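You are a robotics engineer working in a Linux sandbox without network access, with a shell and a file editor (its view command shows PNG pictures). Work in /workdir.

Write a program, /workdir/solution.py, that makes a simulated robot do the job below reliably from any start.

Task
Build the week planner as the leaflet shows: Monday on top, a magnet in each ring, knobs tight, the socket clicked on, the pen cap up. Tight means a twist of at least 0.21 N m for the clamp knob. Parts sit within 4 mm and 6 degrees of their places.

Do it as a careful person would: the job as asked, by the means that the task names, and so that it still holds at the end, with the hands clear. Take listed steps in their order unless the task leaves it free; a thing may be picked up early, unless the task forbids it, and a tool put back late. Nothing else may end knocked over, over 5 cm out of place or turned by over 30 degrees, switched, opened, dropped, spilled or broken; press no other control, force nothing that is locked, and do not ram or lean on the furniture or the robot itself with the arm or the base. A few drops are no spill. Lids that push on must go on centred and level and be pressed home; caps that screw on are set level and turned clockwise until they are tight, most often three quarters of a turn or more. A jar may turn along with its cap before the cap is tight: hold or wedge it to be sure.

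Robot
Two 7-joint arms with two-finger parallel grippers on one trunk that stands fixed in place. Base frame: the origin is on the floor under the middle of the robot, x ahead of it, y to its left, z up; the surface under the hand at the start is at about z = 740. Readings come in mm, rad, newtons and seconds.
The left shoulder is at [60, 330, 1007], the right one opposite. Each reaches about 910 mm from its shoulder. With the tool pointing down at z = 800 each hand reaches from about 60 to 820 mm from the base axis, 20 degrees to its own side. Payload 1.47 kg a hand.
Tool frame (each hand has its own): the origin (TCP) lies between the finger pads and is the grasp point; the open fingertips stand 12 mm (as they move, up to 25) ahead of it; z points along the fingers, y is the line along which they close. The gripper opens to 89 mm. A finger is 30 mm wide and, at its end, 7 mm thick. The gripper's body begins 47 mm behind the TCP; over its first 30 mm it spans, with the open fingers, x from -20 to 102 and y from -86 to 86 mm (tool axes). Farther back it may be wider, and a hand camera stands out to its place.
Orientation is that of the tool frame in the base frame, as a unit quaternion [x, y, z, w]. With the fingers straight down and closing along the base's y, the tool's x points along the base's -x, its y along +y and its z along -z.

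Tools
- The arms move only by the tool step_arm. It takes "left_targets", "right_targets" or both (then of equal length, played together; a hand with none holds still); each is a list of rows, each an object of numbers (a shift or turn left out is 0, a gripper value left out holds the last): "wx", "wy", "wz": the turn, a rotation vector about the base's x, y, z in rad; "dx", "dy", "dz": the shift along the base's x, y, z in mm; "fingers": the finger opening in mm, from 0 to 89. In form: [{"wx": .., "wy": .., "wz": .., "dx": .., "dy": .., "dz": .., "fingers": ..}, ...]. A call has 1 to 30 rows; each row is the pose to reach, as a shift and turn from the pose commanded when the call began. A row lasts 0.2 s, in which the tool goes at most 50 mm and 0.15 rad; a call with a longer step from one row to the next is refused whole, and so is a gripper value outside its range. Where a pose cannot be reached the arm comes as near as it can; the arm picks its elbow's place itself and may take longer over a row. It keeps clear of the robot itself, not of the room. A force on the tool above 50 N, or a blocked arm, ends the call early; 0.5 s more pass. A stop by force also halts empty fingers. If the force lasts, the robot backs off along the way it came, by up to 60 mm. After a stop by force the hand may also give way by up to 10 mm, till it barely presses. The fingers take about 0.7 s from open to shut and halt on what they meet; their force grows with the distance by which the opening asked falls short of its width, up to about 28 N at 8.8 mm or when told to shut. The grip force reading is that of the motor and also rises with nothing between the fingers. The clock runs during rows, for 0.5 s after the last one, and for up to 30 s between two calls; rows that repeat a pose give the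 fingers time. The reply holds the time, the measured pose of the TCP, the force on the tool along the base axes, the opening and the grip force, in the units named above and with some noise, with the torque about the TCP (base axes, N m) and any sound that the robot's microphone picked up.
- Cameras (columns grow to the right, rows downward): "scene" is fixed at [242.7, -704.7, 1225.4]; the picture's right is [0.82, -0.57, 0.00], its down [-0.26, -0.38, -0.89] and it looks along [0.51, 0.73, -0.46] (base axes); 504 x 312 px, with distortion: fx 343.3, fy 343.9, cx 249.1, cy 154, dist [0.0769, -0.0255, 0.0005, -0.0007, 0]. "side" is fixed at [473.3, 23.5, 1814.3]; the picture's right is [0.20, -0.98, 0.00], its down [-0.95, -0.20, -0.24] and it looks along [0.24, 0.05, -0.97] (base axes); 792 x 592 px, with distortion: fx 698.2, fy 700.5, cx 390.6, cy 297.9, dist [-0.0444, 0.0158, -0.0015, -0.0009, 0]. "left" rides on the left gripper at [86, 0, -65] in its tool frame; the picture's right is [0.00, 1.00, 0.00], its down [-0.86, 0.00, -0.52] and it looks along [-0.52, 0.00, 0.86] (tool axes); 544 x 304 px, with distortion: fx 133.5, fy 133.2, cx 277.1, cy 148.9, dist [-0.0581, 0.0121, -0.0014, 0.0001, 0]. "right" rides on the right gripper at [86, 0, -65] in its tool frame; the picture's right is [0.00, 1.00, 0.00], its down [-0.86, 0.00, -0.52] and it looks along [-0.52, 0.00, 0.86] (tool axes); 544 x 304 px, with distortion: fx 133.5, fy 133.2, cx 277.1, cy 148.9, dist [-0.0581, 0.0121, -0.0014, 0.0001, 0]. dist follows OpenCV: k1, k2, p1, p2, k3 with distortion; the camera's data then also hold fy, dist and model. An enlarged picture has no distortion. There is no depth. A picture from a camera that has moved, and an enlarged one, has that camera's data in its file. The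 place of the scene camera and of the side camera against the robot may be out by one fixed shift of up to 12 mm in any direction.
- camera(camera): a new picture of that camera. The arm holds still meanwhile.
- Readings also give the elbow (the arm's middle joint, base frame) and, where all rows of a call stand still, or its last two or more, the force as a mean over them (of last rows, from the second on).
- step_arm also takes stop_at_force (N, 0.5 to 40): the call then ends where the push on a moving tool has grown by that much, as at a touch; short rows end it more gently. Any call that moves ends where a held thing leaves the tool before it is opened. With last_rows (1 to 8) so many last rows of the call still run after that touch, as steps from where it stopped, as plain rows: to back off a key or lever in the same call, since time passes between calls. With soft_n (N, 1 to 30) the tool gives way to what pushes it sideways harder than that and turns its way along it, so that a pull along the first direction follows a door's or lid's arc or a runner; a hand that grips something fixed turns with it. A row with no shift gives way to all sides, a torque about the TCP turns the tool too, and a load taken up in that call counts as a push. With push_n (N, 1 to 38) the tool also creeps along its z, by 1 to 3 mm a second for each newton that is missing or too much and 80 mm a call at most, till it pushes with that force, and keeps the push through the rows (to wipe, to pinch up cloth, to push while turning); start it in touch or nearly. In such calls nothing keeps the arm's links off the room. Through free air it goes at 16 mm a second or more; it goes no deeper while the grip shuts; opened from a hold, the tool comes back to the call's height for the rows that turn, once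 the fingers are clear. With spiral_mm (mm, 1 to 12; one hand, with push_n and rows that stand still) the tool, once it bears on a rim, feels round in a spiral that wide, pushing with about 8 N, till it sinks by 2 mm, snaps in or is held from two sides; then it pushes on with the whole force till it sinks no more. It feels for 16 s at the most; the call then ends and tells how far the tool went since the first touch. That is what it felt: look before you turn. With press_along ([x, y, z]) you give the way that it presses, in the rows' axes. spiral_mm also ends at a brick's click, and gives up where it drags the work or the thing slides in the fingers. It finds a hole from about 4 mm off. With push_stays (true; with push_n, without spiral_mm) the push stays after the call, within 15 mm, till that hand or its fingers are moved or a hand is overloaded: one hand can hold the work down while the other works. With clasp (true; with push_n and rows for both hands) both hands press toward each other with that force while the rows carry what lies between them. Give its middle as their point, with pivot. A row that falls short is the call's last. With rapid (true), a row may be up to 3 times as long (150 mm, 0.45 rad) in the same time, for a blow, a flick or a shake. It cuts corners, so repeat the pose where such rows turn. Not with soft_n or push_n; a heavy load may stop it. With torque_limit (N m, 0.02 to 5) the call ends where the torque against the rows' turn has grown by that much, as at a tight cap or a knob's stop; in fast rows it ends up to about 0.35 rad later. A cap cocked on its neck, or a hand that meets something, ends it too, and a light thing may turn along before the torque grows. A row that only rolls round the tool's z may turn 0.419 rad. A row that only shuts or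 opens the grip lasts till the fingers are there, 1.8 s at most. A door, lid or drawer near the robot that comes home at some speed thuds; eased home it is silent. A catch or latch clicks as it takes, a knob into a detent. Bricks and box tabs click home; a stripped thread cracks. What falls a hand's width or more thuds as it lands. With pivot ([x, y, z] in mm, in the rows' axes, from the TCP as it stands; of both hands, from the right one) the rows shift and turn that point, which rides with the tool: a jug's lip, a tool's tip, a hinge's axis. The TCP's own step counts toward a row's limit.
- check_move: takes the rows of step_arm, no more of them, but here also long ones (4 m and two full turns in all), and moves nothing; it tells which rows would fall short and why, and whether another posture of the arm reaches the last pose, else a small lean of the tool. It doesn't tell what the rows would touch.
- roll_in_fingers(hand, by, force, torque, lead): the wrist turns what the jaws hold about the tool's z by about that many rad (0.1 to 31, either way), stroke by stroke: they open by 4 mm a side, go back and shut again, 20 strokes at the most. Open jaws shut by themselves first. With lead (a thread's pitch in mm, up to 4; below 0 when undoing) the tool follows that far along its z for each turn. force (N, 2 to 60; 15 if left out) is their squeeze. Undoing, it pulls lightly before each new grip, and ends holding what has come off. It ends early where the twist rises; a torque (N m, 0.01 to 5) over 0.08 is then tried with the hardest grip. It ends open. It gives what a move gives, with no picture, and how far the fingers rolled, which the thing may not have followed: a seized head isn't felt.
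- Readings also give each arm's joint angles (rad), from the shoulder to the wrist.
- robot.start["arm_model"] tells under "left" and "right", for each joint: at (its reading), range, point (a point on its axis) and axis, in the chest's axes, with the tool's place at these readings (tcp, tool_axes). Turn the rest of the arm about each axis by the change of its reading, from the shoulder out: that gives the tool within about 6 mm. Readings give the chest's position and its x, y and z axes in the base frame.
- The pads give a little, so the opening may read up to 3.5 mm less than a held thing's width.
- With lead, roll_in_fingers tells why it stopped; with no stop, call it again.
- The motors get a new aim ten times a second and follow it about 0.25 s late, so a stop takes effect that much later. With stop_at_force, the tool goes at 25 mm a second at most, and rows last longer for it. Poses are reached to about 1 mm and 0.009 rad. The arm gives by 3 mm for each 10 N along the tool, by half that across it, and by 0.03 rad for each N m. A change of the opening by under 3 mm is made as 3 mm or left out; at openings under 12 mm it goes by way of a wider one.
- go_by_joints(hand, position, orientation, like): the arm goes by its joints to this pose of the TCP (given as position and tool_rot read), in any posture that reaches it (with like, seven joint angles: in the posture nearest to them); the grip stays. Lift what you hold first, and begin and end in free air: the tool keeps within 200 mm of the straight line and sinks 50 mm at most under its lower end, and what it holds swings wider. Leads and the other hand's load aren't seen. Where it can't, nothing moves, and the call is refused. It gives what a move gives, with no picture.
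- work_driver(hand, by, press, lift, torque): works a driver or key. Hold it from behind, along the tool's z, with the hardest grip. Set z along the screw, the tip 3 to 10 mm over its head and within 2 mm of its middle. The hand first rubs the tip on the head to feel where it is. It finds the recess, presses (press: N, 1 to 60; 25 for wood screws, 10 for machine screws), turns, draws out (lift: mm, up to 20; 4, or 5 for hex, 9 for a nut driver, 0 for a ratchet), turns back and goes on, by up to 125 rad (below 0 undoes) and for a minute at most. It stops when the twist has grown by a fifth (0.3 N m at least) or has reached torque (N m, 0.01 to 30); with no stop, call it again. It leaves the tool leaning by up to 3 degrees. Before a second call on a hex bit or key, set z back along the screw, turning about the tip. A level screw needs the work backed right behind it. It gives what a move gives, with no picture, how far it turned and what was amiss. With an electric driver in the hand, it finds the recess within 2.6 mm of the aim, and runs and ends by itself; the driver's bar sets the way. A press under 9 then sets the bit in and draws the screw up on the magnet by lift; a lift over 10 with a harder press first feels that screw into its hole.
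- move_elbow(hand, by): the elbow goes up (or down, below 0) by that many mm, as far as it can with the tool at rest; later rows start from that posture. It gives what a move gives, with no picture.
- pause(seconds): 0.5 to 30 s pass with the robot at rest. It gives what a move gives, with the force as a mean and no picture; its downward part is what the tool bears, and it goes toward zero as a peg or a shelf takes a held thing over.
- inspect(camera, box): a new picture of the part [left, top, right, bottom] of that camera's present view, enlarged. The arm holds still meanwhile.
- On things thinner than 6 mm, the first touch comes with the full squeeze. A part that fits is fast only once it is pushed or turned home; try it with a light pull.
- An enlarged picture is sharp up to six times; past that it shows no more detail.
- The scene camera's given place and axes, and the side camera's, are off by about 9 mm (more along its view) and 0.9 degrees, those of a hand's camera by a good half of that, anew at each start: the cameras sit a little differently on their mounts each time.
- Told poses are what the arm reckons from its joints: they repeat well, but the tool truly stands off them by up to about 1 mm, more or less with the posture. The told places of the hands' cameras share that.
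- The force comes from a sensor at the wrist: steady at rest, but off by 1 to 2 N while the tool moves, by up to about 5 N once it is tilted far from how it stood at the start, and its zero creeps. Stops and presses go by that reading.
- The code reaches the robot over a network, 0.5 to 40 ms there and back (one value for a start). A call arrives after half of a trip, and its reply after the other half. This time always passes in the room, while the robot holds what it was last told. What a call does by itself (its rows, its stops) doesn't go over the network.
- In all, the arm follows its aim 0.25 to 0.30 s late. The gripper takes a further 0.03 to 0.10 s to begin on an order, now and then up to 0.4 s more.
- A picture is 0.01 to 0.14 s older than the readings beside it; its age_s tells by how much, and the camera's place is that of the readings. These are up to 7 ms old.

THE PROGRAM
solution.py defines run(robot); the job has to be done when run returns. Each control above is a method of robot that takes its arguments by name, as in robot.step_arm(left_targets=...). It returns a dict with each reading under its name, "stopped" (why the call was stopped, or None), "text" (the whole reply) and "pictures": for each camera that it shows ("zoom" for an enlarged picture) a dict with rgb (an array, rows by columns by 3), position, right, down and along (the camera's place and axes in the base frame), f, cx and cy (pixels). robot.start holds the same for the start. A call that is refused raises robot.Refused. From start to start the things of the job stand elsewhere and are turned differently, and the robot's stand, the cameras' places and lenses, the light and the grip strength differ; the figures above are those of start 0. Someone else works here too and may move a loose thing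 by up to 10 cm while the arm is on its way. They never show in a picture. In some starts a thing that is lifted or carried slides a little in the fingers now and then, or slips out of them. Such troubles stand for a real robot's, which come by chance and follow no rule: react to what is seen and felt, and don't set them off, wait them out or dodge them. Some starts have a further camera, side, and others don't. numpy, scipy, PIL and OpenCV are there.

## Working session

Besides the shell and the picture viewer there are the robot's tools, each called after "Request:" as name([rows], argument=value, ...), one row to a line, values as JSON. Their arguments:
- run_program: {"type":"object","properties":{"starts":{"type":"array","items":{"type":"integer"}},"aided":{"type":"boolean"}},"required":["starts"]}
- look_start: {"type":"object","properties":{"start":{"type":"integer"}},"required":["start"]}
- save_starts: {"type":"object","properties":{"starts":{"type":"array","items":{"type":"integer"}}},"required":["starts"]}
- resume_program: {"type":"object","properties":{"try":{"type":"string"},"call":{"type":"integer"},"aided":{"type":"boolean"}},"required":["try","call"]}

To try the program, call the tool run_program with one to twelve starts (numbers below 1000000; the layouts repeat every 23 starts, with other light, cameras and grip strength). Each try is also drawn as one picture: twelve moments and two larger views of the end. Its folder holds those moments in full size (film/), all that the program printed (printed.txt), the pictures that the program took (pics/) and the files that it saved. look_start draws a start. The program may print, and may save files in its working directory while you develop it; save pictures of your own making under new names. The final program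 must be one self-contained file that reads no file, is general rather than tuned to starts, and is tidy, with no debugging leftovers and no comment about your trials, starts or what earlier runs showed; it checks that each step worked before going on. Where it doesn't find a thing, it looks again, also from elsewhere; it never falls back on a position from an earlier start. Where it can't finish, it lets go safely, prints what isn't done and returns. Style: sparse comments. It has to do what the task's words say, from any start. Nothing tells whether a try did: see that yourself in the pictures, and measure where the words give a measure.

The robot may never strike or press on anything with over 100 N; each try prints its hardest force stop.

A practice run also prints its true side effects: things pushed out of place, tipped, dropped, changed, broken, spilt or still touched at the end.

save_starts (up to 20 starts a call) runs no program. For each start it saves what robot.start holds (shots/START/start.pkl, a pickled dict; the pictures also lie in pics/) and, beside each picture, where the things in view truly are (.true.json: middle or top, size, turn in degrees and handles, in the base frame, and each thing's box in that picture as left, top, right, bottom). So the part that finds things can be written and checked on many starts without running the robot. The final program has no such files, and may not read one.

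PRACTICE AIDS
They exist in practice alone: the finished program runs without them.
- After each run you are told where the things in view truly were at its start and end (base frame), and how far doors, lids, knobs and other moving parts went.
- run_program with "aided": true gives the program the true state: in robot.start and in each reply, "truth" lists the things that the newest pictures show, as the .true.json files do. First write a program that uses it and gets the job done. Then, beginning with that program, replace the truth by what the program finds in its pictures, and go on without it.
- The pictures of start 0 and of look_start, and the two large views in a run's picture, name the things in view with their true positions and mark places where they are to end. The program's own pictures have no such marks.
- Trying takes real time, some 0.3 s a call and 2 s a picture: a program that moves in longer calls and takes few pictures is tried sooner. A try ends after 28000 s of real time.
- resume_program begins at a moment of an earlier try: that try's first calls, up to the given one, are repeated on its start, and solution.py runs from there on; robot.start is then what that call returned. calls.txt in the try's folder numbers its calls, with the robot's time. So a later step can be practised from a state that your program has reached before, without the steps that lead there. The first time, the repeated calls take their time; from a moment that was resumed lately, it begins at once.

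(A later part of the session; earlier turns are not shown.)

```bash
cd /workdir && cat src/g_plan.py src/f_survey.py
```

```text
# ---------------------------------------------------------------- planning how to hold things

HOVER = 60.0


def backed(tool, distance=HOVER):
    return shifted(tool, -distance * tool[:3, 2])


class Spot:
    """Where a part is met: the poses that serve equally, the straight way out and the holds that suit."""

    def __init__(self, poses, lift=45 * Z, suits=lambda hold: True, loose=False):
        self.poses, self.lift, self.suits, self.loose, self.known = poses, lift, suits, loose, {}

    def way_out(self, tool):
        """Where the empty hand goes: back along its fingers, or up out of a deep seat."""
        return shifted(tool, self.lift) if np.linalg.norm(self.lift) > 62 and tool[2, 2] < -0.8 else backed(tool)


class Berth:
    """One arm's way to take or leave a part at a spot with one hold."""

    def __init__(self, arm, hold, spot, pose, grasp, opening, postures, costs):
        self.arm, self.hold, self.spot, self.pose, self.grasp, self.opening = arm, hold, spot, pose, grasp, opening
        self.postures, self.costs, self.cost = postures, costs, costs.min() + hold.cost / 2


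class Leg:
    """A carry by one arm from one berth to another."""

    def __init__(self, take, leave):
        costs = (take.costs[:, None] + leave.costs + 1.5 * effort(take.postures[:, None], leave.postures)
                 + 0.5 * effort(take.postures, take.arm.joints)[:, None])
        twist = gap(take.pose @ take.grasp, leave.pose @ leave.grasp)[1]
        self.take, self.leave, self.cost = take, leave, costs.min() + take.hold.cost + twist / 200
        self.like = take.postures[costs.min(1).argmin()]


def total_cost(legs):
    return sum(leg.cost for leg in legs)


class Planner:
    """Finds holds, and stops on the way, with which a part gets from where it is to where it belongs."""

    def __init__(self, room, part, ignore=()):
        self.room, self.part = room, part
        self.holds = sorted(part.kind.holds, key=lambda hold: hold.cost)
        skip = [other for other in room.parts if other is part or other.rides(part) or other in ignore]
        self.obstacles = Boxes.join([*room.fixtures.values(), room.boxes(skip)])

    def opening(self, hold, tool, spot):
        """The widest opening with which the hand comes and goes untouched, and the room that it has."""
        shut = gripper_boxes(hold.width)
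        if any(shut.at(shifted(tool, spot.lift * s)).clearance(self.obstacles, 5) < 1 for s in (0, 0.3, 0.6, 1)):
            return None, 0
        for spare in (20, 13, 8):
            opening = min(hold.width + spare, 89)
            hand = gripper_boxes(opening)
            way = (spot.way_out(tool) - tool)[:3, 3]
            room = min(hand.at(shifted(tool, s * way)).clearance(self.obstacles, 9) for s in (0, 0.2, 0.5, 1))
            if room > 1 + spare / 8:
                return opening, min(room, spare / 2)
        return None, 0

    def berth(self, arm, hold, spot):
        """The cheapest way for this arm to meet the part at the spot with this hold, if there is any."""
        if (arm, hold) not in spot.known:
            grasps = [hold.tool, *hold.leans * spot.loose] if spot.suits(hold) else []
            found = (self.berth_with(arm, hold, spot, grasp) for grasp in grasps)
            spot.known[arm, hold] = next(filter(None, found), None)
        return spot.known[arm, hold]

    def berth_with(self, arm, hold, spot, grasp):
        tools = [pose @ grasp for pose in spot.poses]
        stretch = np.array([np.linalg.norm(backed(tool, 247)[:3, 3] - arm.chain.points[1]) for tool in tools])
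        found, tried = [], 0
        for i in np.argsort(np.abs(stretch - 470)):
            tool = tools[i]
            if stretch[i] > 715 or tool[2, 2] > 0.3 or len(found) > 2 or tried > 5:
                continue
            opening, room = self.opening(hold, tool, spot)
            if opening is not None:
                tried += 1
                postures, costs = arm.postures([tool, shifted(tool, spot.lift), spot.way_out(tool)], self.obstacles, 10)
                if len(costs):
                    costs += 2 / (room + 1) + (grasp is not hold.tool)
                    found.append(Berth(arm, hold, spot, spot.poses[i], grasp, opening, postures, costs))
        return min(found, key=lambda berth: berth.cost, default=None)

    def berths(self, spot, limit=30):
        """For each arm, the berths at the spot with the best holds."""
        return [berth for arm in self.room.arms
                for berth in itertools.islice(filter(None, (self.berth(arm, h, spot) for h in self.holds)), limit)]

    def direct(self, start, end, choices=None, enough=8):
        """The cheapest single carry from start to end, as a list of one leg or none."""
        found = []
        first, second = (start, end) if len(start.poses) < len(end.poses) else (end, start)
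        for hold, arm in choices or itertools.product(self.holds, self.room.arms):
            if len(found) >= enough and hold.cost > found[-1].take.hold.cost + 0.01 or len(found) >= 3 * enough:
                break
            if end.suits(hold) and self.berth(arm, hold, first) and self.berth(arm, hold, second):
                found.append(Leg(self.berth(arm, hold, start), self.berth(arm, hold, end)))
        return sorted(found, key=lambda leg: leg.cost)[:1]

    def relay(self, start, stops, end):
        """Two carries, with a new hold taken at one of the stops."""
        choices = [[(b.hold, b.arm) for b in sorted(self.berths(spot), key=lambda b: b.hold.cost)] for spot in (start, end)]
        found = []
        for stop in stops if all(choices) else ():
            legs = self.direct(start, stop, choices[0], 3)
            legs += self.direct(stop, end, choices[1], 3) if legs else []
            found += [legs] * (len(legs) == 2)
            if len(found) >= 4:
                break
        return min(found, key=total_cost, default=[])

    def handover(self, start, end):
        """Two carries, with the part passed from hand to hand."""
        pairs = [(a, b) for a in self.berths(start) for b in self.berths(end) if a.arm is not b.arm]
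        found = []
        for a, b in sorted(pairs, key=lambda pair: pair[0].cost + pair[1].cost):
            tools = [a.hold.tool, b.hold.tool]
            hands = [Boxes.join(gripper_boxes(c.hold.width + 20).at(backed(c.hold.tool, s)) for s in (0, HOVER)) for c in (a, b)]
            span = backed(tools[0], 200)[:3, 3] - backed(tools[1], 200)[:3, 3]
            if np.linalg.norm(span) < 220 or hands[0].clearance(hands[1]) < 16:
                continue
            middle = (tools[0][:3, 3] + tools[1][:3, 3]) / 2
            for ahead, at in (((0.5, 0, -1), (590, 0, TABLE + 170)), ((1, 0, -0.5), (590, 0, TABLE + 200)),
                              ((0.5, 0, -1), (520, 0, TABLE + 290)), ((1, 0, -0.5), (580, 0, TABLE + 340))):
                R = Rotation.align_vectors([a.arm.side * Y, unit(np.array(ahead, float))],
                                           [unit(span), tools[0][:3, 2] + tools[1][:3, 2]])[0].as_matrix()
                spot = Spot([frame(at - R @ middle, R)], 0 * Z)
                if self.part.shape.boxes.at(spot.poses[0]).clearance(self.obstacles) > 25:
                    give, take = self.berth(a.arm, a.hold, spot), self.berth(b.arm, b.hold, spot)
                    if give and take:
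                        found.append([Leg(a, give), Leg(take, b)])
                        break
            if len(found) >= 6:
                break
        return min(found, key=total_cost, default=[])


# ---------------------------------------------------------------- finding things

class Map:
    """Views laid out as seen from straight above."""
    CELL = 2.0
    XS, YS = np.arange(420, 1160, CELL), np.arange(-720, 720, CELL)

    def __init__(self, views):
        self.views, self.masks = views, [view.clear_at(TABLE + 45) for view in views]

    def tone(self, colour, z=TABLE):
        points = np.stack(np.broadcast_arrays(self.XS[:, None], self.YS, z), -1)
        total, weights = 0, 1e-9
        for view, mask in zip(self.views, self.masks):
            pixels, sight = view.project(points), view.eye - points
            weight = sample(mask, pixels) * view.inside(pixels) * view.f ** 2 * (sight[..., 2] / np.sum(sight ** 2, 2)) ** 4
            weight = weight * 1e6
            total, weights = total + weight * sample(view.tone(colour), pixels), weights + weight
        return (total / weights).astype(np.float32)

    def where(self, cells):
        """From columns and rows to x and y."""
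        return np.asarray(cells, float)[..., ::-1] * self.CELL + [self.XS[0], self.YS[0]]

    def largest(self, mask):
        """The places of the cells in the mask's largest patch."""
        count, labels, stats, _ = cv2.connectedComponentsWithStats(mask.astype(np.uint8))
        cells = np.argwhere(labels == 1 + stats[1:, cv2.CC_STAT_AREA].argmax()) if count > 1 else np.zeros((0, 2))
        return self.where(cells[:, ::-1])

    def table_edge(self):
        band = self.tone('table')[:, np.abs(self.YS) < 450] > 0.5
        return float(np.median(self.XS[band.argmax(0)][band.any(0)]))

    def leaflet(self):
        """The boxes that the leaflet stands in, leaning back from its front edge."""
        cells = self.largest((self.tone('light') > 0.5) & (self.XS[:, None] > 790) & (np.abs(self.YS) < 560))
        if len(cells) < 1000:
            return Boxes.join([])
        front = cells[np.unique(cells[:, 1], return_index=True)[1]]
        lines = [np.polyfit(*pair.T[::-1], 1) for pair in map(np.array, itertools.combinations(front[::9], 2))]
        edge = max((front[np.abs(np.polyval(line, front[:, 1]) - front[:, 0]) < 3] for line in lines
                    if abs(line[0]) < 0.6), key=len)
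        (_, a), (_, b), line = edge[0], edge[-1], np.polyfit(edge[:, 1], edge[:, 0], 1)
        T = frame((np.polyval(line, (a + b) / 2), (a + b) / 2, TABLE), about(Z, -np.degrees(np.arctan(line[0]))))
        half = (b - a) / T[0, 0] / 2 + 8
        return Boxes.spanning([[(0.3 * z - 6, 300), (-half, half), (z, z + 80)] for z in range(0, 320, 80)]).at(T)

    def rack(self, edge):
        """The boxes round the low wooden rack that the strips stand in: its floor, and a comb to the left and right."""
        wood = ((self.tone('wood', TABLE + 4) > 0.5) & (self.XS[:, None] > edge + 10)).astype(np.uint8)
        wood = cv2.morphologyEx(wood, cv2.MORPH_OPEN, np.ones((3, 3)))
        cells = self.largest(cv2.morphologyEx(wood, cv2.MORPH_CLOSE, np.ones((15, 15))))
        if len(cells) < 500:
            return Boxes.join([])
        (x, y), (length, width), yaw = cv2.minAreaRect(cells.astype(np.float32))
        if abs(np.sin(np.radians(yaw))) > 0.7:
            length, width, yaw = width, length, yaw - 90
        a, b = length / 2 + 3, width / 2 + 3
        limits = [[(-a, a), span, (0, top)] for span, top in (((-b, b), RACK_FLOOR), ((-b, 20 - b), 14), ((b - 20, b), 14))]
        return Boxes.spanning(limits).at(frame((x, y, TABLE), about(Z, yaw)))

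    def guesses(self, kind, up, allowed, count):
        """Poses, with their merits, at which a part with this side up would cover a patch of its colour."""
        corners = placed(kind.resting(up), kind.shape.corners)
        length, width = np.ptp(corners[:, :2], axis=0) / 2
        top = corners[:, 2].max() if width < 40 else TABLE + PLATE_TOP
        tone = self.tone(kind.colour, top) * allowed
        column, row, columns, rows = cv2.boundingRect(cv2.medianBlur((tone > 0.4).astype(np.uint8), 3))
        if not rows:
            return []
        tone, disc = tone[row:row + rows, column:column + columns], kind.round and abs(up[2]) > 0.5
        steps = np.arange(-(np.hypot(length, width) + 8) // self.CELL, 0) * self.CELL
        x, y = np.meshgrid(*[np.r_[steps, 0, -steps[::-1]]] * 2, indexing='ij')
        best, yaws = np.zeros_like(tone), np.zeros_like(tone)
        for yaw in [0] if disc else np.arange(-90, 90, np.clip(25 * width / length, 2.5, 10) if width < 40 else 4):
            u, v, _ = np.tensordot(about(Z, -yaw), [x, y, 0 * x], 1)
            outside = np.hypot(x, y) - width if disc else np.maximum(np.abs(u) - length, np.abs(v) - width)
            inner, rim = outside < 0, (outside > 1.5) & (outside < 7)
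            kernel = (inner / inner.sum() - 0.7 * rim / rim.sum()).astype(np.float32)
            match = cv2.filter2D(tone, -1, kernel, borderType=cv2.BORDER_CONSTANT)
            yaws[match > best], best = yaw, np.maximum(best, match)
        found = []
        while len(found) < count and best.max() > 0.22:
            i, j = np.unravel_index(best.argmax(), best.shape)
            found.append((best[i, j], kind.resting(up, *self.where((j + column, i + row)), yaws[i, j])))
            cv2.ellipse(best, (int(j), int(i)), (int(width / 2 + 4), int(length / 2)), -float(yaws[i, j]), 0, 360, 0, -1)
        return found


class Sighting:
    """A part's pose as fitted to the views, and how well they bear it out."""

    def __init__(self, kind, guess, views, sigma, axes=np.eye(3), pivot=None):
        self.kind, self.views, self.frame = kind, views, (axes, pivot)
        self.mirrors = kind.shiny and placed(guess, kind.shape.middle)[2] > TABLE + 53
        self.fit = Fit([(kind.shape, view) for view in views], guess, sigma, not self.mirrors and kind.colour, axes, pivot)
        self.pose, self.quality, self.mismatch, self.marks = self.fit.pose, self.fit.score, 0.3, 0
        if not self.mirrors:
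            self.quality *= min(1.0, 0.25 + 1.25 * kind.fill(self.pose, views))
            self.mismatch, self.marks = kind.mismatch(self.pose, views)

    def or_slid(self, sigma):
        """Tries a long part shifted along its length to where its colour ends."""
        pose = self.kind.slid(self.pose, self.views[0]) if self.kind.slender and not self.mirrors else self.pose
        other = Sighting(self.kind, pose, self.views, sigma, *self.frame) if gap(pose, self.pose)[0] > 3 else self
        return other if other.quality > self.quality + 0.1 else self

    @property
    def merit(self):
        return self.quality - 0.6 * self.mismatch

    def best_lookalike(self, sigma, bias=0.04):
        """Tries the part turned over and round; the present pose stays unless another is clearly better."""
        others = [Sighting(self.kind, self.pose @ flip, self.views, sigma) for flip in self.kind.lookalikes[1:]]
        return max([self] + others, key=lambda sighting: sighting.merit + bias * (sighting is self))


def fallen_sighting(kind, guess, views, edge, random):
    """The best sighting of a part that lies anyhow near the guess; of equals, one on the bare table."""
    def best(guesses, sigma):
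        for _ in range(2):
            found = max((Sighting(kind, T, views, sigma) for T in guesses), key=lambda s: s.quality - 0.3 * s.mirrors)
            guesses = [found.pose @ frame(shift * kind.long) for shift in (range(-80, 81, 8) if kind.slender else [0])]
        return found

    level, wide = (3, 3, 1, 0.3, 0.3, 3), (3, 3, 3, 4, 4, 4)
    poses = [guess] + [kind.outlined(guess @ flip, views, edge, random) for flip in kind.lookalikes[:2] * 2]
    poses += [T @ kind.lookalikes[1] for T in poses if kind.round]
    lying, leaning = best(map(kind.settled, poses), level), best(poses, wide)
    return (leaning if leaning.quality > lying.quality + 0.06 else lying).best_lookalike(np.divide(level, 2))
```

```bash
cd /workdir && cat src/b_arm.py
```

```text
# ---------------------------------------------------------------- the arms

class Trouble(Exception):
    """A step did not go as planned, and may be tried again."""


class DeadEnd(Exception):
    """A step has failed for good."""


def finger_advance(opening):
    return np.sqrt(55 ** 2 - (opening / 2 - 9) ** 2) - 42.04


def fingertip(opening):
    return 11.5 + finger_advance(opening)


def gripper_boxes(opening):
    a, tip = opening / 2, fingertip(opening)
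    finger = np.array([[(-16, 16), (a, a + 7), (tip - 42, tip)],
                       [(-8.5, 8.5), (a + 7, a + 14.5), (tip - 45, tip - 8)],
                       [(-14.5, 14.5), (min(a + 3, 14), a + 18), (-47, min(tip - 38, -36 if a > 25 else 0))],
                       [(-7, 7), (a + 14, a + 32), (-60, tip - 42)],
                       [(-7, 7), (a + 14, 57 + 0.34 * opening), (-85, tip - 54)]])
    body = [[(-24, 24), (-53, 53), (-80, -45)], [(-36, 36), (-53, 53), (-150, -80)],
            [(-59, -30), (-25, 25), (-120, -78)], [(70, 111), (-16, 16), (-100, -58)],
            [(36, 80), (-7, 7), (-125, -85)]]
    return Boxes.spanning(np.concatenate([finger, finger * [[1], [-1], [1]], body]))


def finger_outline(opening):
    """Edges of the two fingers that the hand's own camera sees against the table."""
    lines = [((15.91, 6.9, -2 if opening > 70 else 1), (15.91, 6.9, 7.5), X, Y),
             ((15.18, 2.6, 10.21), (15.18, 6.2, 10.21), X, Z), ((-10, 0, 10.54), (10, 0, 10.54), -Y, Z),
             ((-14.53, 0, -25), (-14.53, 0, 6), -Y, -X)]
    if opening < 70:
        lines.append(((8.07, 13.79, -18), (8.07, 13.79, -4), X, Y))
    if opening < 30:
        lines.append(((5.51, 9, 2.82), (5.51, 12, 2.82), X, Z))
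    shape, offset = Shape(1.0), np.array([0, opening / 2, finger_advance(opening)])
    for (a, b, n1, n2), mirror in itertools.product(lines, ([1, 1, 1], [1, -1, 1])):
        shape.line((a + offset) * mirror, (b + offset) * mirror, n1 * mirror, n2 * mirror)
    return shape.done()


def spin(axis, angles):
    """Rotation matrices about one axis, for an array of angles."""
    K, angles = np.cross(np.eye(3), axis), np.asarray(angles)[..., None, None]
    return np.eye(3) + np.sin(angles) * K + (1 - np.cos(angles)) * (K @ K)


class Chain:
    """Kinematics of one arm, kept as it stands with all joints at zero."""

    def __init__(self, model, chest):
        self.points, self.axes = placed(chest, model['point']), unit(np.array(model['axis'])) @ chest[:3, :3].T
        self.tool = chest @ frame(model['tcp'], Rotation.from_matrix(np.array(model['tool_axes']).T).as_matrix())
        self.tool, self.points, self.axes = (v[0] for v in self.forward(-np.array(model['at']))[:3])
        self.limits = np.array(model['range']) + [0.1, -0.1]
        self.limits[3, 0], self.limits[5] = 0.72, np.clip(self.limits[5], -1.45, 2.3)
        shoulder, elbow, wrist = self.points[[1, 3, 5]]
        flange = placed(self.tool, [0, 0, -150])
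        self.balls = [(2, (shoulder + elbow) / 2, 70), (3, elbow, 70), (3, wrist - [-30, 0, 260], 65),
                      (4, wrist - [0, 0, 170], 62), (4, wrist - [0, 0, 85], 68), (4, wrist, 72),
                      (5, flange - [0, 0, 95], 62), (5, flange - [0, 0, 35], 50)]

    def forward(self, q):
        """For rows of joint angles: tool poses, joint points, joint axes and the links' motions."""
        q = np.atleast_2d(q)
        G, links = np.tile(np.eye(4), (len(q), 1, 1)), []
        for point, axis, angles in zip(self.points, self.axes, q.T):
            step = np.tile(np.eye(4), (len(q), 1, 1))
            step[:, :3, :3] = spin(axis, angles)
            step[:, :3, 3] = point - step[:, :3, :3] @ point
            G = G @ step
            links.append(G)
        links = np.stack(links, 1)
        points = np.einsum('njab,jb->nja', links[..., :3, :3], self.points) + links[..., :3, 3]
        return G @ self.tool, points, np.einsum('njab,jb->nja', links[..., :3, :3], self.axes), links

    def jacobians(self, q):
        T, points, axes, _ = self.forward(q)
        return T, np.concatenate([np.cross(axes, T[:, None, :3, 3] - points) / 300, axes], 2).transpose(0, 2, 1)

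    def agility(self, q):
        return np.linalg.svd(self.jacobians(q)[1], compute_uv=False)[:, -1]

    def spheres(self, links):
        centres = [links[:, i, :3, :3] @ centre + links[:, i, :3, 3] for i, centre, _ in self.balls]
        return np.stack(centres, 1), np.array([radius for _, _, radius in self.balls])

    def postures(self, T):
        """All postures that give this tool pose, in closed form over a range of the last joint."""
        signs = np.sign(self.axes @ (Y + Z))
        shoulder, elbow, wrist = self.points[[1, 3, 5]]
        last = np.linspace(*self.limits[6], 120)
        G = T @ inverse(self.tool)
        R6 = G[:3, :3] @ spin(self.axes[6], -last)
        span = placed(G, self.points[6]) + R6 @ (wrist - self.points[6]) - shoulder
        upper, fore = elbow - shoulder, wrist - elbow
        a, b = np.linalg.norm(upper), np.linalg.norm(fore)
        bend = (np.sum(span ** 2, 1) - a * a - b * b) / (2 * a * b)
        q4 = np.arccos(np.clip(bend, -1, 1)) + np.arctan2(upper[0], upper[2]) - np.arctan2(fore[0], fore[2])
        R4 = spin(Y, q4)
        u, u0, hinge = unit(span), unit(upper + R4 @ fore), R6[:, :, 1]
        lead, tilt = np.sum(R4[:, :, 2] * u0, 1), np.sum(hinge * u, 1)
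        m0, e = unit(R4[:, :, 2] - lead[:, None] * u0), unit(hinge - tilt[:, None] * u)
        swivel = -lead * tilt / np.sqrt(np.maximum((1 - lead ** 2) * (1 - tilt ** 2), 1e-12))
        found = []
        for side, fold in itertools.product((1, -1), repeat=2):
            m = swivel[:, None] * e + side * np.sqrt(np.maximum(1 - swivel ** 2, 0))[:, None] * np.cross(u, e)
            R3 = np.stack([u, m, np.cross(u, m)], 2) @ np.stack([u0, m0, np.cross(u0, m0)], 1)
            M = (R3 @ R4).transpose(0, 2, 1) @ R6
            q = np.c_[np.arctan2(fold * R3[:, 1, 2], fold * R3[:, 0, 2]), fold * np.arccos(np.clip(R3[:, 2, 2], -1, 1)),
                      np.arctan2(fold * R3[:, 2, 1], -fold * R3[:, 2, 0]), q4, np.arctan2(-M[:, 0, 1], M[:, 1, 1]),
                      np.arctan2(-M[:, 2, 0], M[:, 2, 2]), last * signs[6]] * signs
            q[:, 5] = (q[:, 5] + 2) % (2 * np.pi) - 2
            found.append(q[(np.abs(bend) < 1) & (np.abs(swivel) < 1) & (self.margins(q) > 0)])
        return np.vstack(found)

    def margins(self, q):
        return np.minimum(q - self.limits[:, 0], self.limits[:, 1] - q).min(-1)

    def follow(self, q, poses):
        """Where rows of postures get to when the tool runs through the poses; and whether they manage."""
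        q, good, trail = np.array(q), np.ones(len(q), bool), []
        for goal in poses:
            for _ in range(3):
                T, J = self.jacobians(q)
                error = np.c_[(goal[:3, 3] - T[:, :3, 3]) / 300,
                              turn_vector(goal[:3, :3] @ T[:, :3, :3].transpose(0, 2, 1))]
                Jt = J.transpose(0, 2, 1)
                q = q + (Jt @ np.linalg.solve(J @ Jt + 2e-4 * np.eye(6), error[..., None]))[..., 0]
            good &= (np.linalg.norm(error, axis=1) < 0.004) & (self.margins(q) > 0.005)
            trail.append(q)
        return np.stack(trail, 1), good

    def nudged(self, q, points):
        """The postures, changed as little as may be to bring the TCP to the points."""
        for _ in range(5):
            T, J = self.jacobians(q)
            q = q + (np.linalg.pinv(J[:, :3]) @ np.clip((points - T[:, :3, 3]) / 300, -0.5, 0.5)[..., None])[..., 0]
        return q

    def discomfort(self, q):
        elbow = self.forward(q)[1][:, 3] - self.points[1]
        inward = -elbow[:, 1] * np.sign(self.points[1, 1])
        return (0.25 / (self.agility(q) + 0.01) + 0.15 / (self.margins(q).clip(0) + 0.08)
                + (np.maximum(120 - elbow[:, 2], 0) / 120) ** 2 + (np.maximum(inward - 60, 0) / 110) ** 2
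                + 0.3 * np.maximum(np.abs(q[:, 0]) - 1.2, 0) + 0.3 * np.maximum(np.abs(q[:, 2]) - 1.5, 0))


def between(A, B, step=25.0, degrees=6.0):
    """Evenly spaced poses on the straight way from A, ending with B."""
    shift, twist = B[:3, 3] - A[:3, 3], turn_vector(B[:3, :3] @ A[:3, :3].T)
    count = int(np.ceil(max(np.linalg.norm(shift) / step, np.degrees(np.linalg.norm(twist)) / degrees, 1e-6)))
    return [frame(A[:3, 3] + s * shift, turn(s * twist) @ A[:3, :3]) for s in np.arange(1, count + 1) / count]
```

```bash
cd /workdir && cat src/e_motion.py
```

```text
def effort(q, other):
    return 0.7 * np.linalg.norm((q - other) * JOINT_WEIGHTS, axis=-1)


def joint_line(q, other, step=0.035):
    return np.linspace(q, other, 2 + int(np.sum(np.abs(other - q) * JOINT_WEIGHTS) / step))


class Part:
    """A thing with a shape, lying loose or riding on a hand or on another part."""

    def __init__(self, name, kind):
        self.name, self.kind, self.shape = name, kind, kind.shape
        self.carrier = self.offset = self.hold = self.looks = None

    @property
    def pose(self):
        if self.carrier is None:
            return self.offset
        return None if self.carrier.pose is None else self.carrier.pose @ self.offset

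    @property
    def centre(self):
        return placed(self.pose, self.shape.middle)

    @property
    def boxes(self):
        return self.shape.boxes.at(self.pose)

    def put(self, T, carrier=None):
        self.carrier, self.offset = carrier, T if carrier is None else inverse(carrier.pose) @ T

    def regrip(self, T):
        """Notes that the part sits otherwise in the fingers."""
        self.put(T, self.carrier)
        self.hold = Hold(inverse(self.offset), self.hold.width, 0)

    def check_held(self):
        if not self.hold.fits(self.carrier.width):
            self.put(None)
            raise Trouble(f'the {self.name} has slipped out')

    def is_at(self, T, slack):
        if self.pose is None:
            return False
        points = self.shape.corners * (Z if self.kind.round else 1)
        return min(np.abs(placed(self.pose, points) - placed(T @ spin, points)).max() for spin in self.kind.spins) < slack

    def rides(self, carrier):
        return self.carrier is carrier or isinstance(self.carrier, Part) and self.carrier.rides(carrier)


class Room:
    """The robot's latest readings and everything known to stand around it."""

    def __init__(self, robot):
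        self.robot, self.readings = robot, dict(robot.start)
        self.parts, self.snaps, self.random = [], 0, np.random.default_rng(0)
        self.fixtures = {'table': Boxes.spanning([(470, 1500), (-900, 900), (TABLE - 60, TABLE)]),
                         'trunk': Boxes.spanning([(-120, 130), (-210, 210), (300, 1150)]),
                         'leaflet': Boxes.spanning([(820, 1200), (-400, 400), (TABLE, TABLE + 320)]),
                         'rack': Boxes.spanning([(490, 950), (-600, 600), (TABLE, TABLE + 50)])}
        self.arms = self.left, self.right = Arm(self, 'left'), Arm(self, 'right')

    def call(self, control, **arguments):
        try:
            reply = getattr(self.robot, control)(**arguments)
        except self.robot.Refused as refusal:
            raise Trouble(f'{control} was refused: {refusal}')
        self.readings.update(reply)
        self.snaps += any(line.startswith('heard') and 'snap' in line for line in reply['text'].splitlines())
        return reply

    def boxes(self, skip=()):
        return Boxes.join(part.boxes for part in self.parts if part.pose is not None and part not in skip)


class Arm:
    def __init__(self, room, hand):
        start = room.robot.start
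        self.room, self.hand, self.side = room, hand, 1 if hand == 'left' else -1
        self.chain = Chain(start['arm_model'][hand], frame(start['chest position'], np.transpose(start['chest axes'])))
        self.lens = lens = start['pictures'][hand]
        axes = Rotation.from_matrix(np.c_[lens['right'], lens['down'], lens['along']]).as_matrix()
        self.mount = inverse(self.pose) @ frame(lens['position'], axes)
        self.white, self.aim = np.ones(3), self.pose

    def reading(self, name):
        return np.array(self.room.readings[f'{self.hand}_{name}'], float)

    @property
    def pose(self):
        return frame(self.reading('position'), Rotation.from_quat(self.reading('tool_rot')).as_matrix())

    @property
    def joints(self):
        return self.reading('joint angles')

    @property
    def width(self):
        return float(np.clip(self.reading('grip_width'), 0, 89))

    @property
    def wrench(self):
        return np.array([self.reading('wrist_force'), self.reading('ft_torque')])

    @property
    def other(self):
        return self.room.right if self is self.room.left else self.room.left

    @property
    def load(self):
        return [part for part in self.room.parts if part.rides(self)]

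    def hand_boxes(self, opening=None):
        """The gripper and what it holds, in the tool frame."""
        held = [part.shape.boxes.at(inverse(self.pose) @ part.pose) for part in self.load]
        return Boxes.join([gripper_boxes(self.width if opening is None else opening)] + held)

    def body(self):
        centres, radii = self.chain.spheres(self.chain.forward(self.joints)[3])
        links = Boxes(centres[0], np.tile(np.eye(3), (len(radii), 1, 1)), np.outer(radii, [0.9] * 3))
        return Boxes.join([links, gripper_boxes(self.width).at(self.pose)])

    def obstacles(self, skip=()):
        return Boxes.join([*self.room.fixtures.values(), self.room.boxes(self.load + list(skip)), self.other.body()])

    def link_room(self, q, obstacles):
        centres, radii = self.chain.spheres(self.chain.forward(q)[3])
        return (obstacles.distances(centres.reshape(-1, 3)).min(0).reshape(len(centres), -1) - radii)[:, 1:].min(1)

    def postures(self, poses, obstacles, count=40):
        """Postures at the first pose from which the tool can run on through the others, and their costs."""
        q = self.chain.postures(poses[0])
        if not len(q):
            return q, np.zeros(0)
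        order = np.argsort(self.chain.discomfort(q))[:1 + len(q) * 3 // 4]
        way = [T for A, B in zip(poses, poses[1:]) for T in between(A, B, 35)]
        trail, good = self.chain.follow(q[order[::1 + len(order) // count]], poses[:1] + way)
        flat, shape = trail.reshape(-1, 7), trail.shape[:2]
        good &= self.link_room(flat, obstacles).reshape(shape).min(1) > 8
        good &= self.chain.agility(flat).reshape(shape).min(1) > (0.045 if way else 0)
        return trail[good, 0], self.chain.discomfort(flat).reshape(shape).max(1)[good]

    def path_check(self, goal):
        """A test of whether a close row of postures keeps the arm clear on its way to the goal."""
        obstacles, hand, ends = self.obstacles(), self.hand_boxes(), self.chain.forward([self.joints, goal])[0]
        slack = [min(hand.at(T).clearance(obstacles), MARGIN) - 4 for T in ends]
        ceiling = max(ends[:, 2, 3].max() + 80, TABLE + 380)
        edge = min(ends[:, 0, 3].min() - 30, 420 if self.load else 300)

        def clear(q):
            poses = self.chain.forward(q)[0]
            at = poses[:, :3, 3]
            if at[:, 2].max() > ceiling or at[:, 0].min() < edge or self.link_room(q, obstacles).min() < 5:
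                return False
            need = np.min([s + 0.2 * np.linalg.norm(at - T[:3, 3], axis=1) for s, T in zip(slack, ends)], 0)
            return all(hand.at(poses[i]).clearance(obstacles) >= min(need[i], MARGIN)
                       for i in np.argsort(np.arange(len(q)) % 7))

        return clear

    def low_route(self, goal):
        """A path on which the joints turn evenly while the load keeps low and off the table's edge, in case it slips."""
        start, clear, random = self.joints, self.path_check(goal), self.room.random
        A, B = np.c_[self.chain.forward([start, goal])[0][:, :3, 3], [0, 1]]
        tracks = []
        for stray in np.linspace(0, 1, 300):
            stops = A + (B - A) * np.sort(random.uniform(size=(2, 3)), 0)[:, [0, 0, 1, 2]]
            stops[:, :3] += stray * random.uniform((-130, -130, 0), (130, 130, 260), (2, 3))
            tracks.append(np.vstack([A, stops, B]))

        def exposure(track):
            harm = track[:, 2] - TABLE + 2 * np.maximum(570 - track[:, 0], 0) + 10 * np.maximum(515 - track[:, 0], 0)
            return (harm[1:] + harm[:-1]) @ np.linalg.norm(np.diff(track, axis=0), axis=1)

        paces = np.r_[[1 / 20] * 3, len(joint_line(start, goal))]
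        for track in sorted(tracks, key=exposure):
            track = np.vstack([np.linspace(a, b, 2 + int(np.linalg.norm((b - a) * paces))) for a, b in zip(track, track[1:])])
            q = self.chain.nudged(start + track[:, 3:] * (goal - start), track[:, :3])
            if self.chain.margins(q[1:]).min() > 0 and np.abs(np.diff(q, axis=0)).max() < 0.15 and clear(q):
                return q
        return None

    def route(self, goal):
        """Postures to pass by straight lines in joint space, found by growing a tree of moves from either end."""
        start, clear, random = self.joints, self.path_check(goal), self.room.random
        if clear(joint_line(start, goal)):
            return [start, goal]
        ends, trees = self.chain.forward([start, goal])[0], [[[start]], [[goal]]]
        for attempt in range(400):
            mine, theirs = trees[attempt % 2], trees[1 - attempt % 2]
            aim = start + (goal - start) * random.uniform(size=7) + random.normal(size=7) * (0.15 + attempt / 600)
            if attempt < 60:
                end, across = ends[attempt % 2], (ends[1 - attempt % 2] - ends[attempt % 2])[:3, 3]
                offset = random.normal(size=3) * 30 + Z * (40 + 12 * (attempt % 20))
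                offset += attempt // 20 * random.uniform(0, 0.6) * across
                aim = self.chain.follow(mine[0], between(end, shifted(end, offset), 60))[0][0, -1]
            aim = np.clip(aim, *self.chain.limits.T)
            branch = min(mine, key=lambda path: effort(path[-1], aim))
            if not clear(joint_line(branch[-1], aim)):
                continue
            mine.append(branch + [aim])
            for other in sorted(theirs, key=lambda path: effort(path[-1], aim))[:3]:
                if clear(joint_line(aim, other[-1])):
                    path, stops = (mine[-1] + other[::-1])[::-1 if attempt % 2 else 1], [0]
                    while stops[-1] < len(path) - 1:
                        stops.append(next(j for j in range(len(path) - 1, stops[-1], -1)
                                          if j == stops[-1] + 1 or clear(joint_line(path[stops[-1]], path[j]))))
                    return [path[i] for i in stops]
        return None

    def travel(self, T, *arguments, **options):
        if not self.reach(T, *arguments, **options):
            raise Trouble(f'the {self.hand} arm has no way to {T[:3, 3].round()}')

    def reach(self, T, then=(), like=None, opening=None, avoid=()):
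        """Goes to T through free air, in a posture fit for the straight moves that follow; tells whether it could."""
        if self.hand_boxes().at(T).clearance(self.obstacles()) < 0:
            return False
        goals, costs = self.postures([T, *then], Boxes.join([self.obstacles(), *avoid]))
        goals = goals[np.argsort(costs + effort(goals, self.joints if like is None else like))]
        routes, move = ((self.low_route, self.route), self.glide) if self.load else ((self.route,), self.swing)
        for route, goal in itertools.product(routes, goals[::1 + len(goals) // 4]):
            path = route(goal)
            if path is not None and move(path, T):
                self.rows([T], opening)
                return True
        return False

    def swing(self, path, T):
        """Runs through the postures in hops; tells whether the robot took them all."""
        hops = [q for a, b in zip(path, path[1:])
                for q in np.linspace(a, b, 2 + int(np.max(np.abs(b - a) * JOINT_WEIGHTS) / 0.8))[1:]]
        return all(map(self.hop, hops, [*self.chain.forward(hops)[0][:-1], T]))

    def glide(self, path, T):
        """Carries a load gently: the tool follows the path in rows, and hops only set the posture right."""
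        way = np.vstack([joint_line(a, b, 0.01) for a, b in zip(path, path[1:])])
        poses = self.chain.forward(way)[0]
        paces = np.cumsum([0] + [max(np.divide(gap(A, B), (34, 6))) for A, B in zip(poses, poses[1:])])
        marks = np.searchsorted(paces, np.linspace(0, paces[-1], 2 + int(paces[-1]))[1:-1])
        way, poses = np.vstack([way[marks], path[-1]]), [*poses[marks], T]
        obstacles = self.obstacles()
        while poses:
            trail = self.chain.follow([self.joints], poses[:30])[0][0]
            near = np.max(np.abs(trail - way[:30]) * JOINT_WEIGHTS, 1) < 0.25
            safe = (self.chain.agility(trail) > 0.07) & (self.chain.margins(trail) > 0) & (self.link_room(trail, obstacles) > 5)
            count = int(np.cumprod(near & safe).sum())
            if count and self.rows(poses[:count]):
                raise Trouble(f'the {self.hand} arm was stopped on its way')
            count = count or min(2, len(poses))
            if not self.hop(way[count - 1], poses[count - 1]):
                return False
            way, poses = way[count:], poses[count:]
        return True

    def hop(self, q, T):
        try:
            reply = self.room.call('go_by_joints', hand=self.hand, position=T[:3, 3].tolist(), like=q.tolist(),
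                                   orientation=Rotation.from_matrix(T[:3, :3]).as_quat().tolist())
        except Trouble:
            return False
        self.aim = self.pose if reply['stopped'] else T
        if reply['stopped']:
            raise Trouble(f'the {self.hand} arm was stopped on its way')
        return True

    def rows(self, poses, opening=None, **options):
        rows = []
        for T in poses:
            shift, twist = (T - self.aim)[:3, 3].round(1), turn_vector(T[:3, :3] @ self.aim[:3, :3].T).round(3)
            rows.append(dict(zip(('dx', 'dy', 'dz', 'wx', 'wy', 'wz'), np.r_[shift, twist].tolist())))
            if opening is not None:
                rows[-1]['fingers'] = float(opening)
        stopped = self.room.call('step_arm', **{f'{self.hand}_targets': rows}, **options)['stopped']
        self.aim = self.pose if stopped else frame(self.aim[:3, 3] + shift, turn(twist) @ self.aim[:3, :3])
        return stopped

    def line(self, T, step=25.0, **options):
        """Moves straight to T; tells why it stopped short, if it did."""
        while True:
            poses = between(self.aim, T, step)
            stopped = self.rows(poses[:30], **options)
            if stopped or len(poses) <= 30:
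                return stopped

    def shift(self, offset, step=25.0, **options):
        return self.line(shifted(self.aim, offset), step, **options)

    def weigh(self):
        """The force and torque on the wrist at rest."""
        self.rows([self.aim])
        return self.wrench

    def grip(self, opening):
        self.rows([self.aim] * 2, opening)

    def picture(self, points=None, least=91):
        """An enlarged picture of the region round the points; without points, of the whole view."""
        camera, lens = self.pose @ self.mount, self.lens
        size = np.array(lens['rgb'].shape[1::-1], float)
        low, high = np.zeros(2), size
        if points is not None:
            local = placed(inverse(camera), points)
            flat = local[:, :2] / np.maximum(local[:, 2:], 10)
            r2 = np.minimum(np.sum(flat ** 2, 1, keepdims=True), 5)
            pixels = flat * (1 + lens['dist'][0] * r2 + lens['dist'][1] * r2 ** 2) * lens['f'] + [lens['cx'], lens['cy']]
            low, high = np.clip(pixels.min(0), 0, size), np.clip(pixels.max(0), 0, size)
            span = size * np.clip(np.max((high - low + 8) / size), least / size[0], 1)
            low = np.clip((low + high - span) / 2, 0, size - span)
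            high = low + span
        picture = self.room.call('inspect', camera=self.hand, box=np.r_[low, high].tolist())['pictures']['zoom']
        return View(picture, camera, self.white).block(Boxes.join([gripper_boxes(self.width).at(self.pose), self.other.body()]))

    def calibrate(self):
        """Finds how the camera really sits from pictures of the hand's own fingers over bare table."""
        shots = []
        for opening in (22, 55, 89):
            self.grip(opening)
            corners = [(x, y, 10) for x in (-35, 22) for y in (-64, 64)]
            shots.append((finger_outline(self.width), self.picture(placed(self.pose, corners))))
        for sigma in ((4, 4, 7, 0.6, 0.6, 0.6), (1, 1, 1.5, 0.4, 0.4, 0.4)):
            for _, view in shots:
                view.pose, view.blockers = self.mount, Boxes.join([])
            fit = Fit(shots, np.eye(4), sigma, axes=self.mount[:3, :3], pivot=self.mount[:3, 3])
            self.mount = inverse(fit.pose) @ self.mount
        return fit.score

    def sees_from(self, T, points, screens):
        """The share of the points that the camera would see with the tool at T."""
        camera = T @ self.mount
        local = placed(inverse(camera), points)
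        within = np.all(np.abs(local[:, :2]) < local[:, 2:] * [1.5, 1.0], 1)
        return np.mean(within & ~Boxes.join([screens, gripper_boxes(89).at(T).only(np.arange(13))]).hide(points, camera[:3, 3], 0))
```

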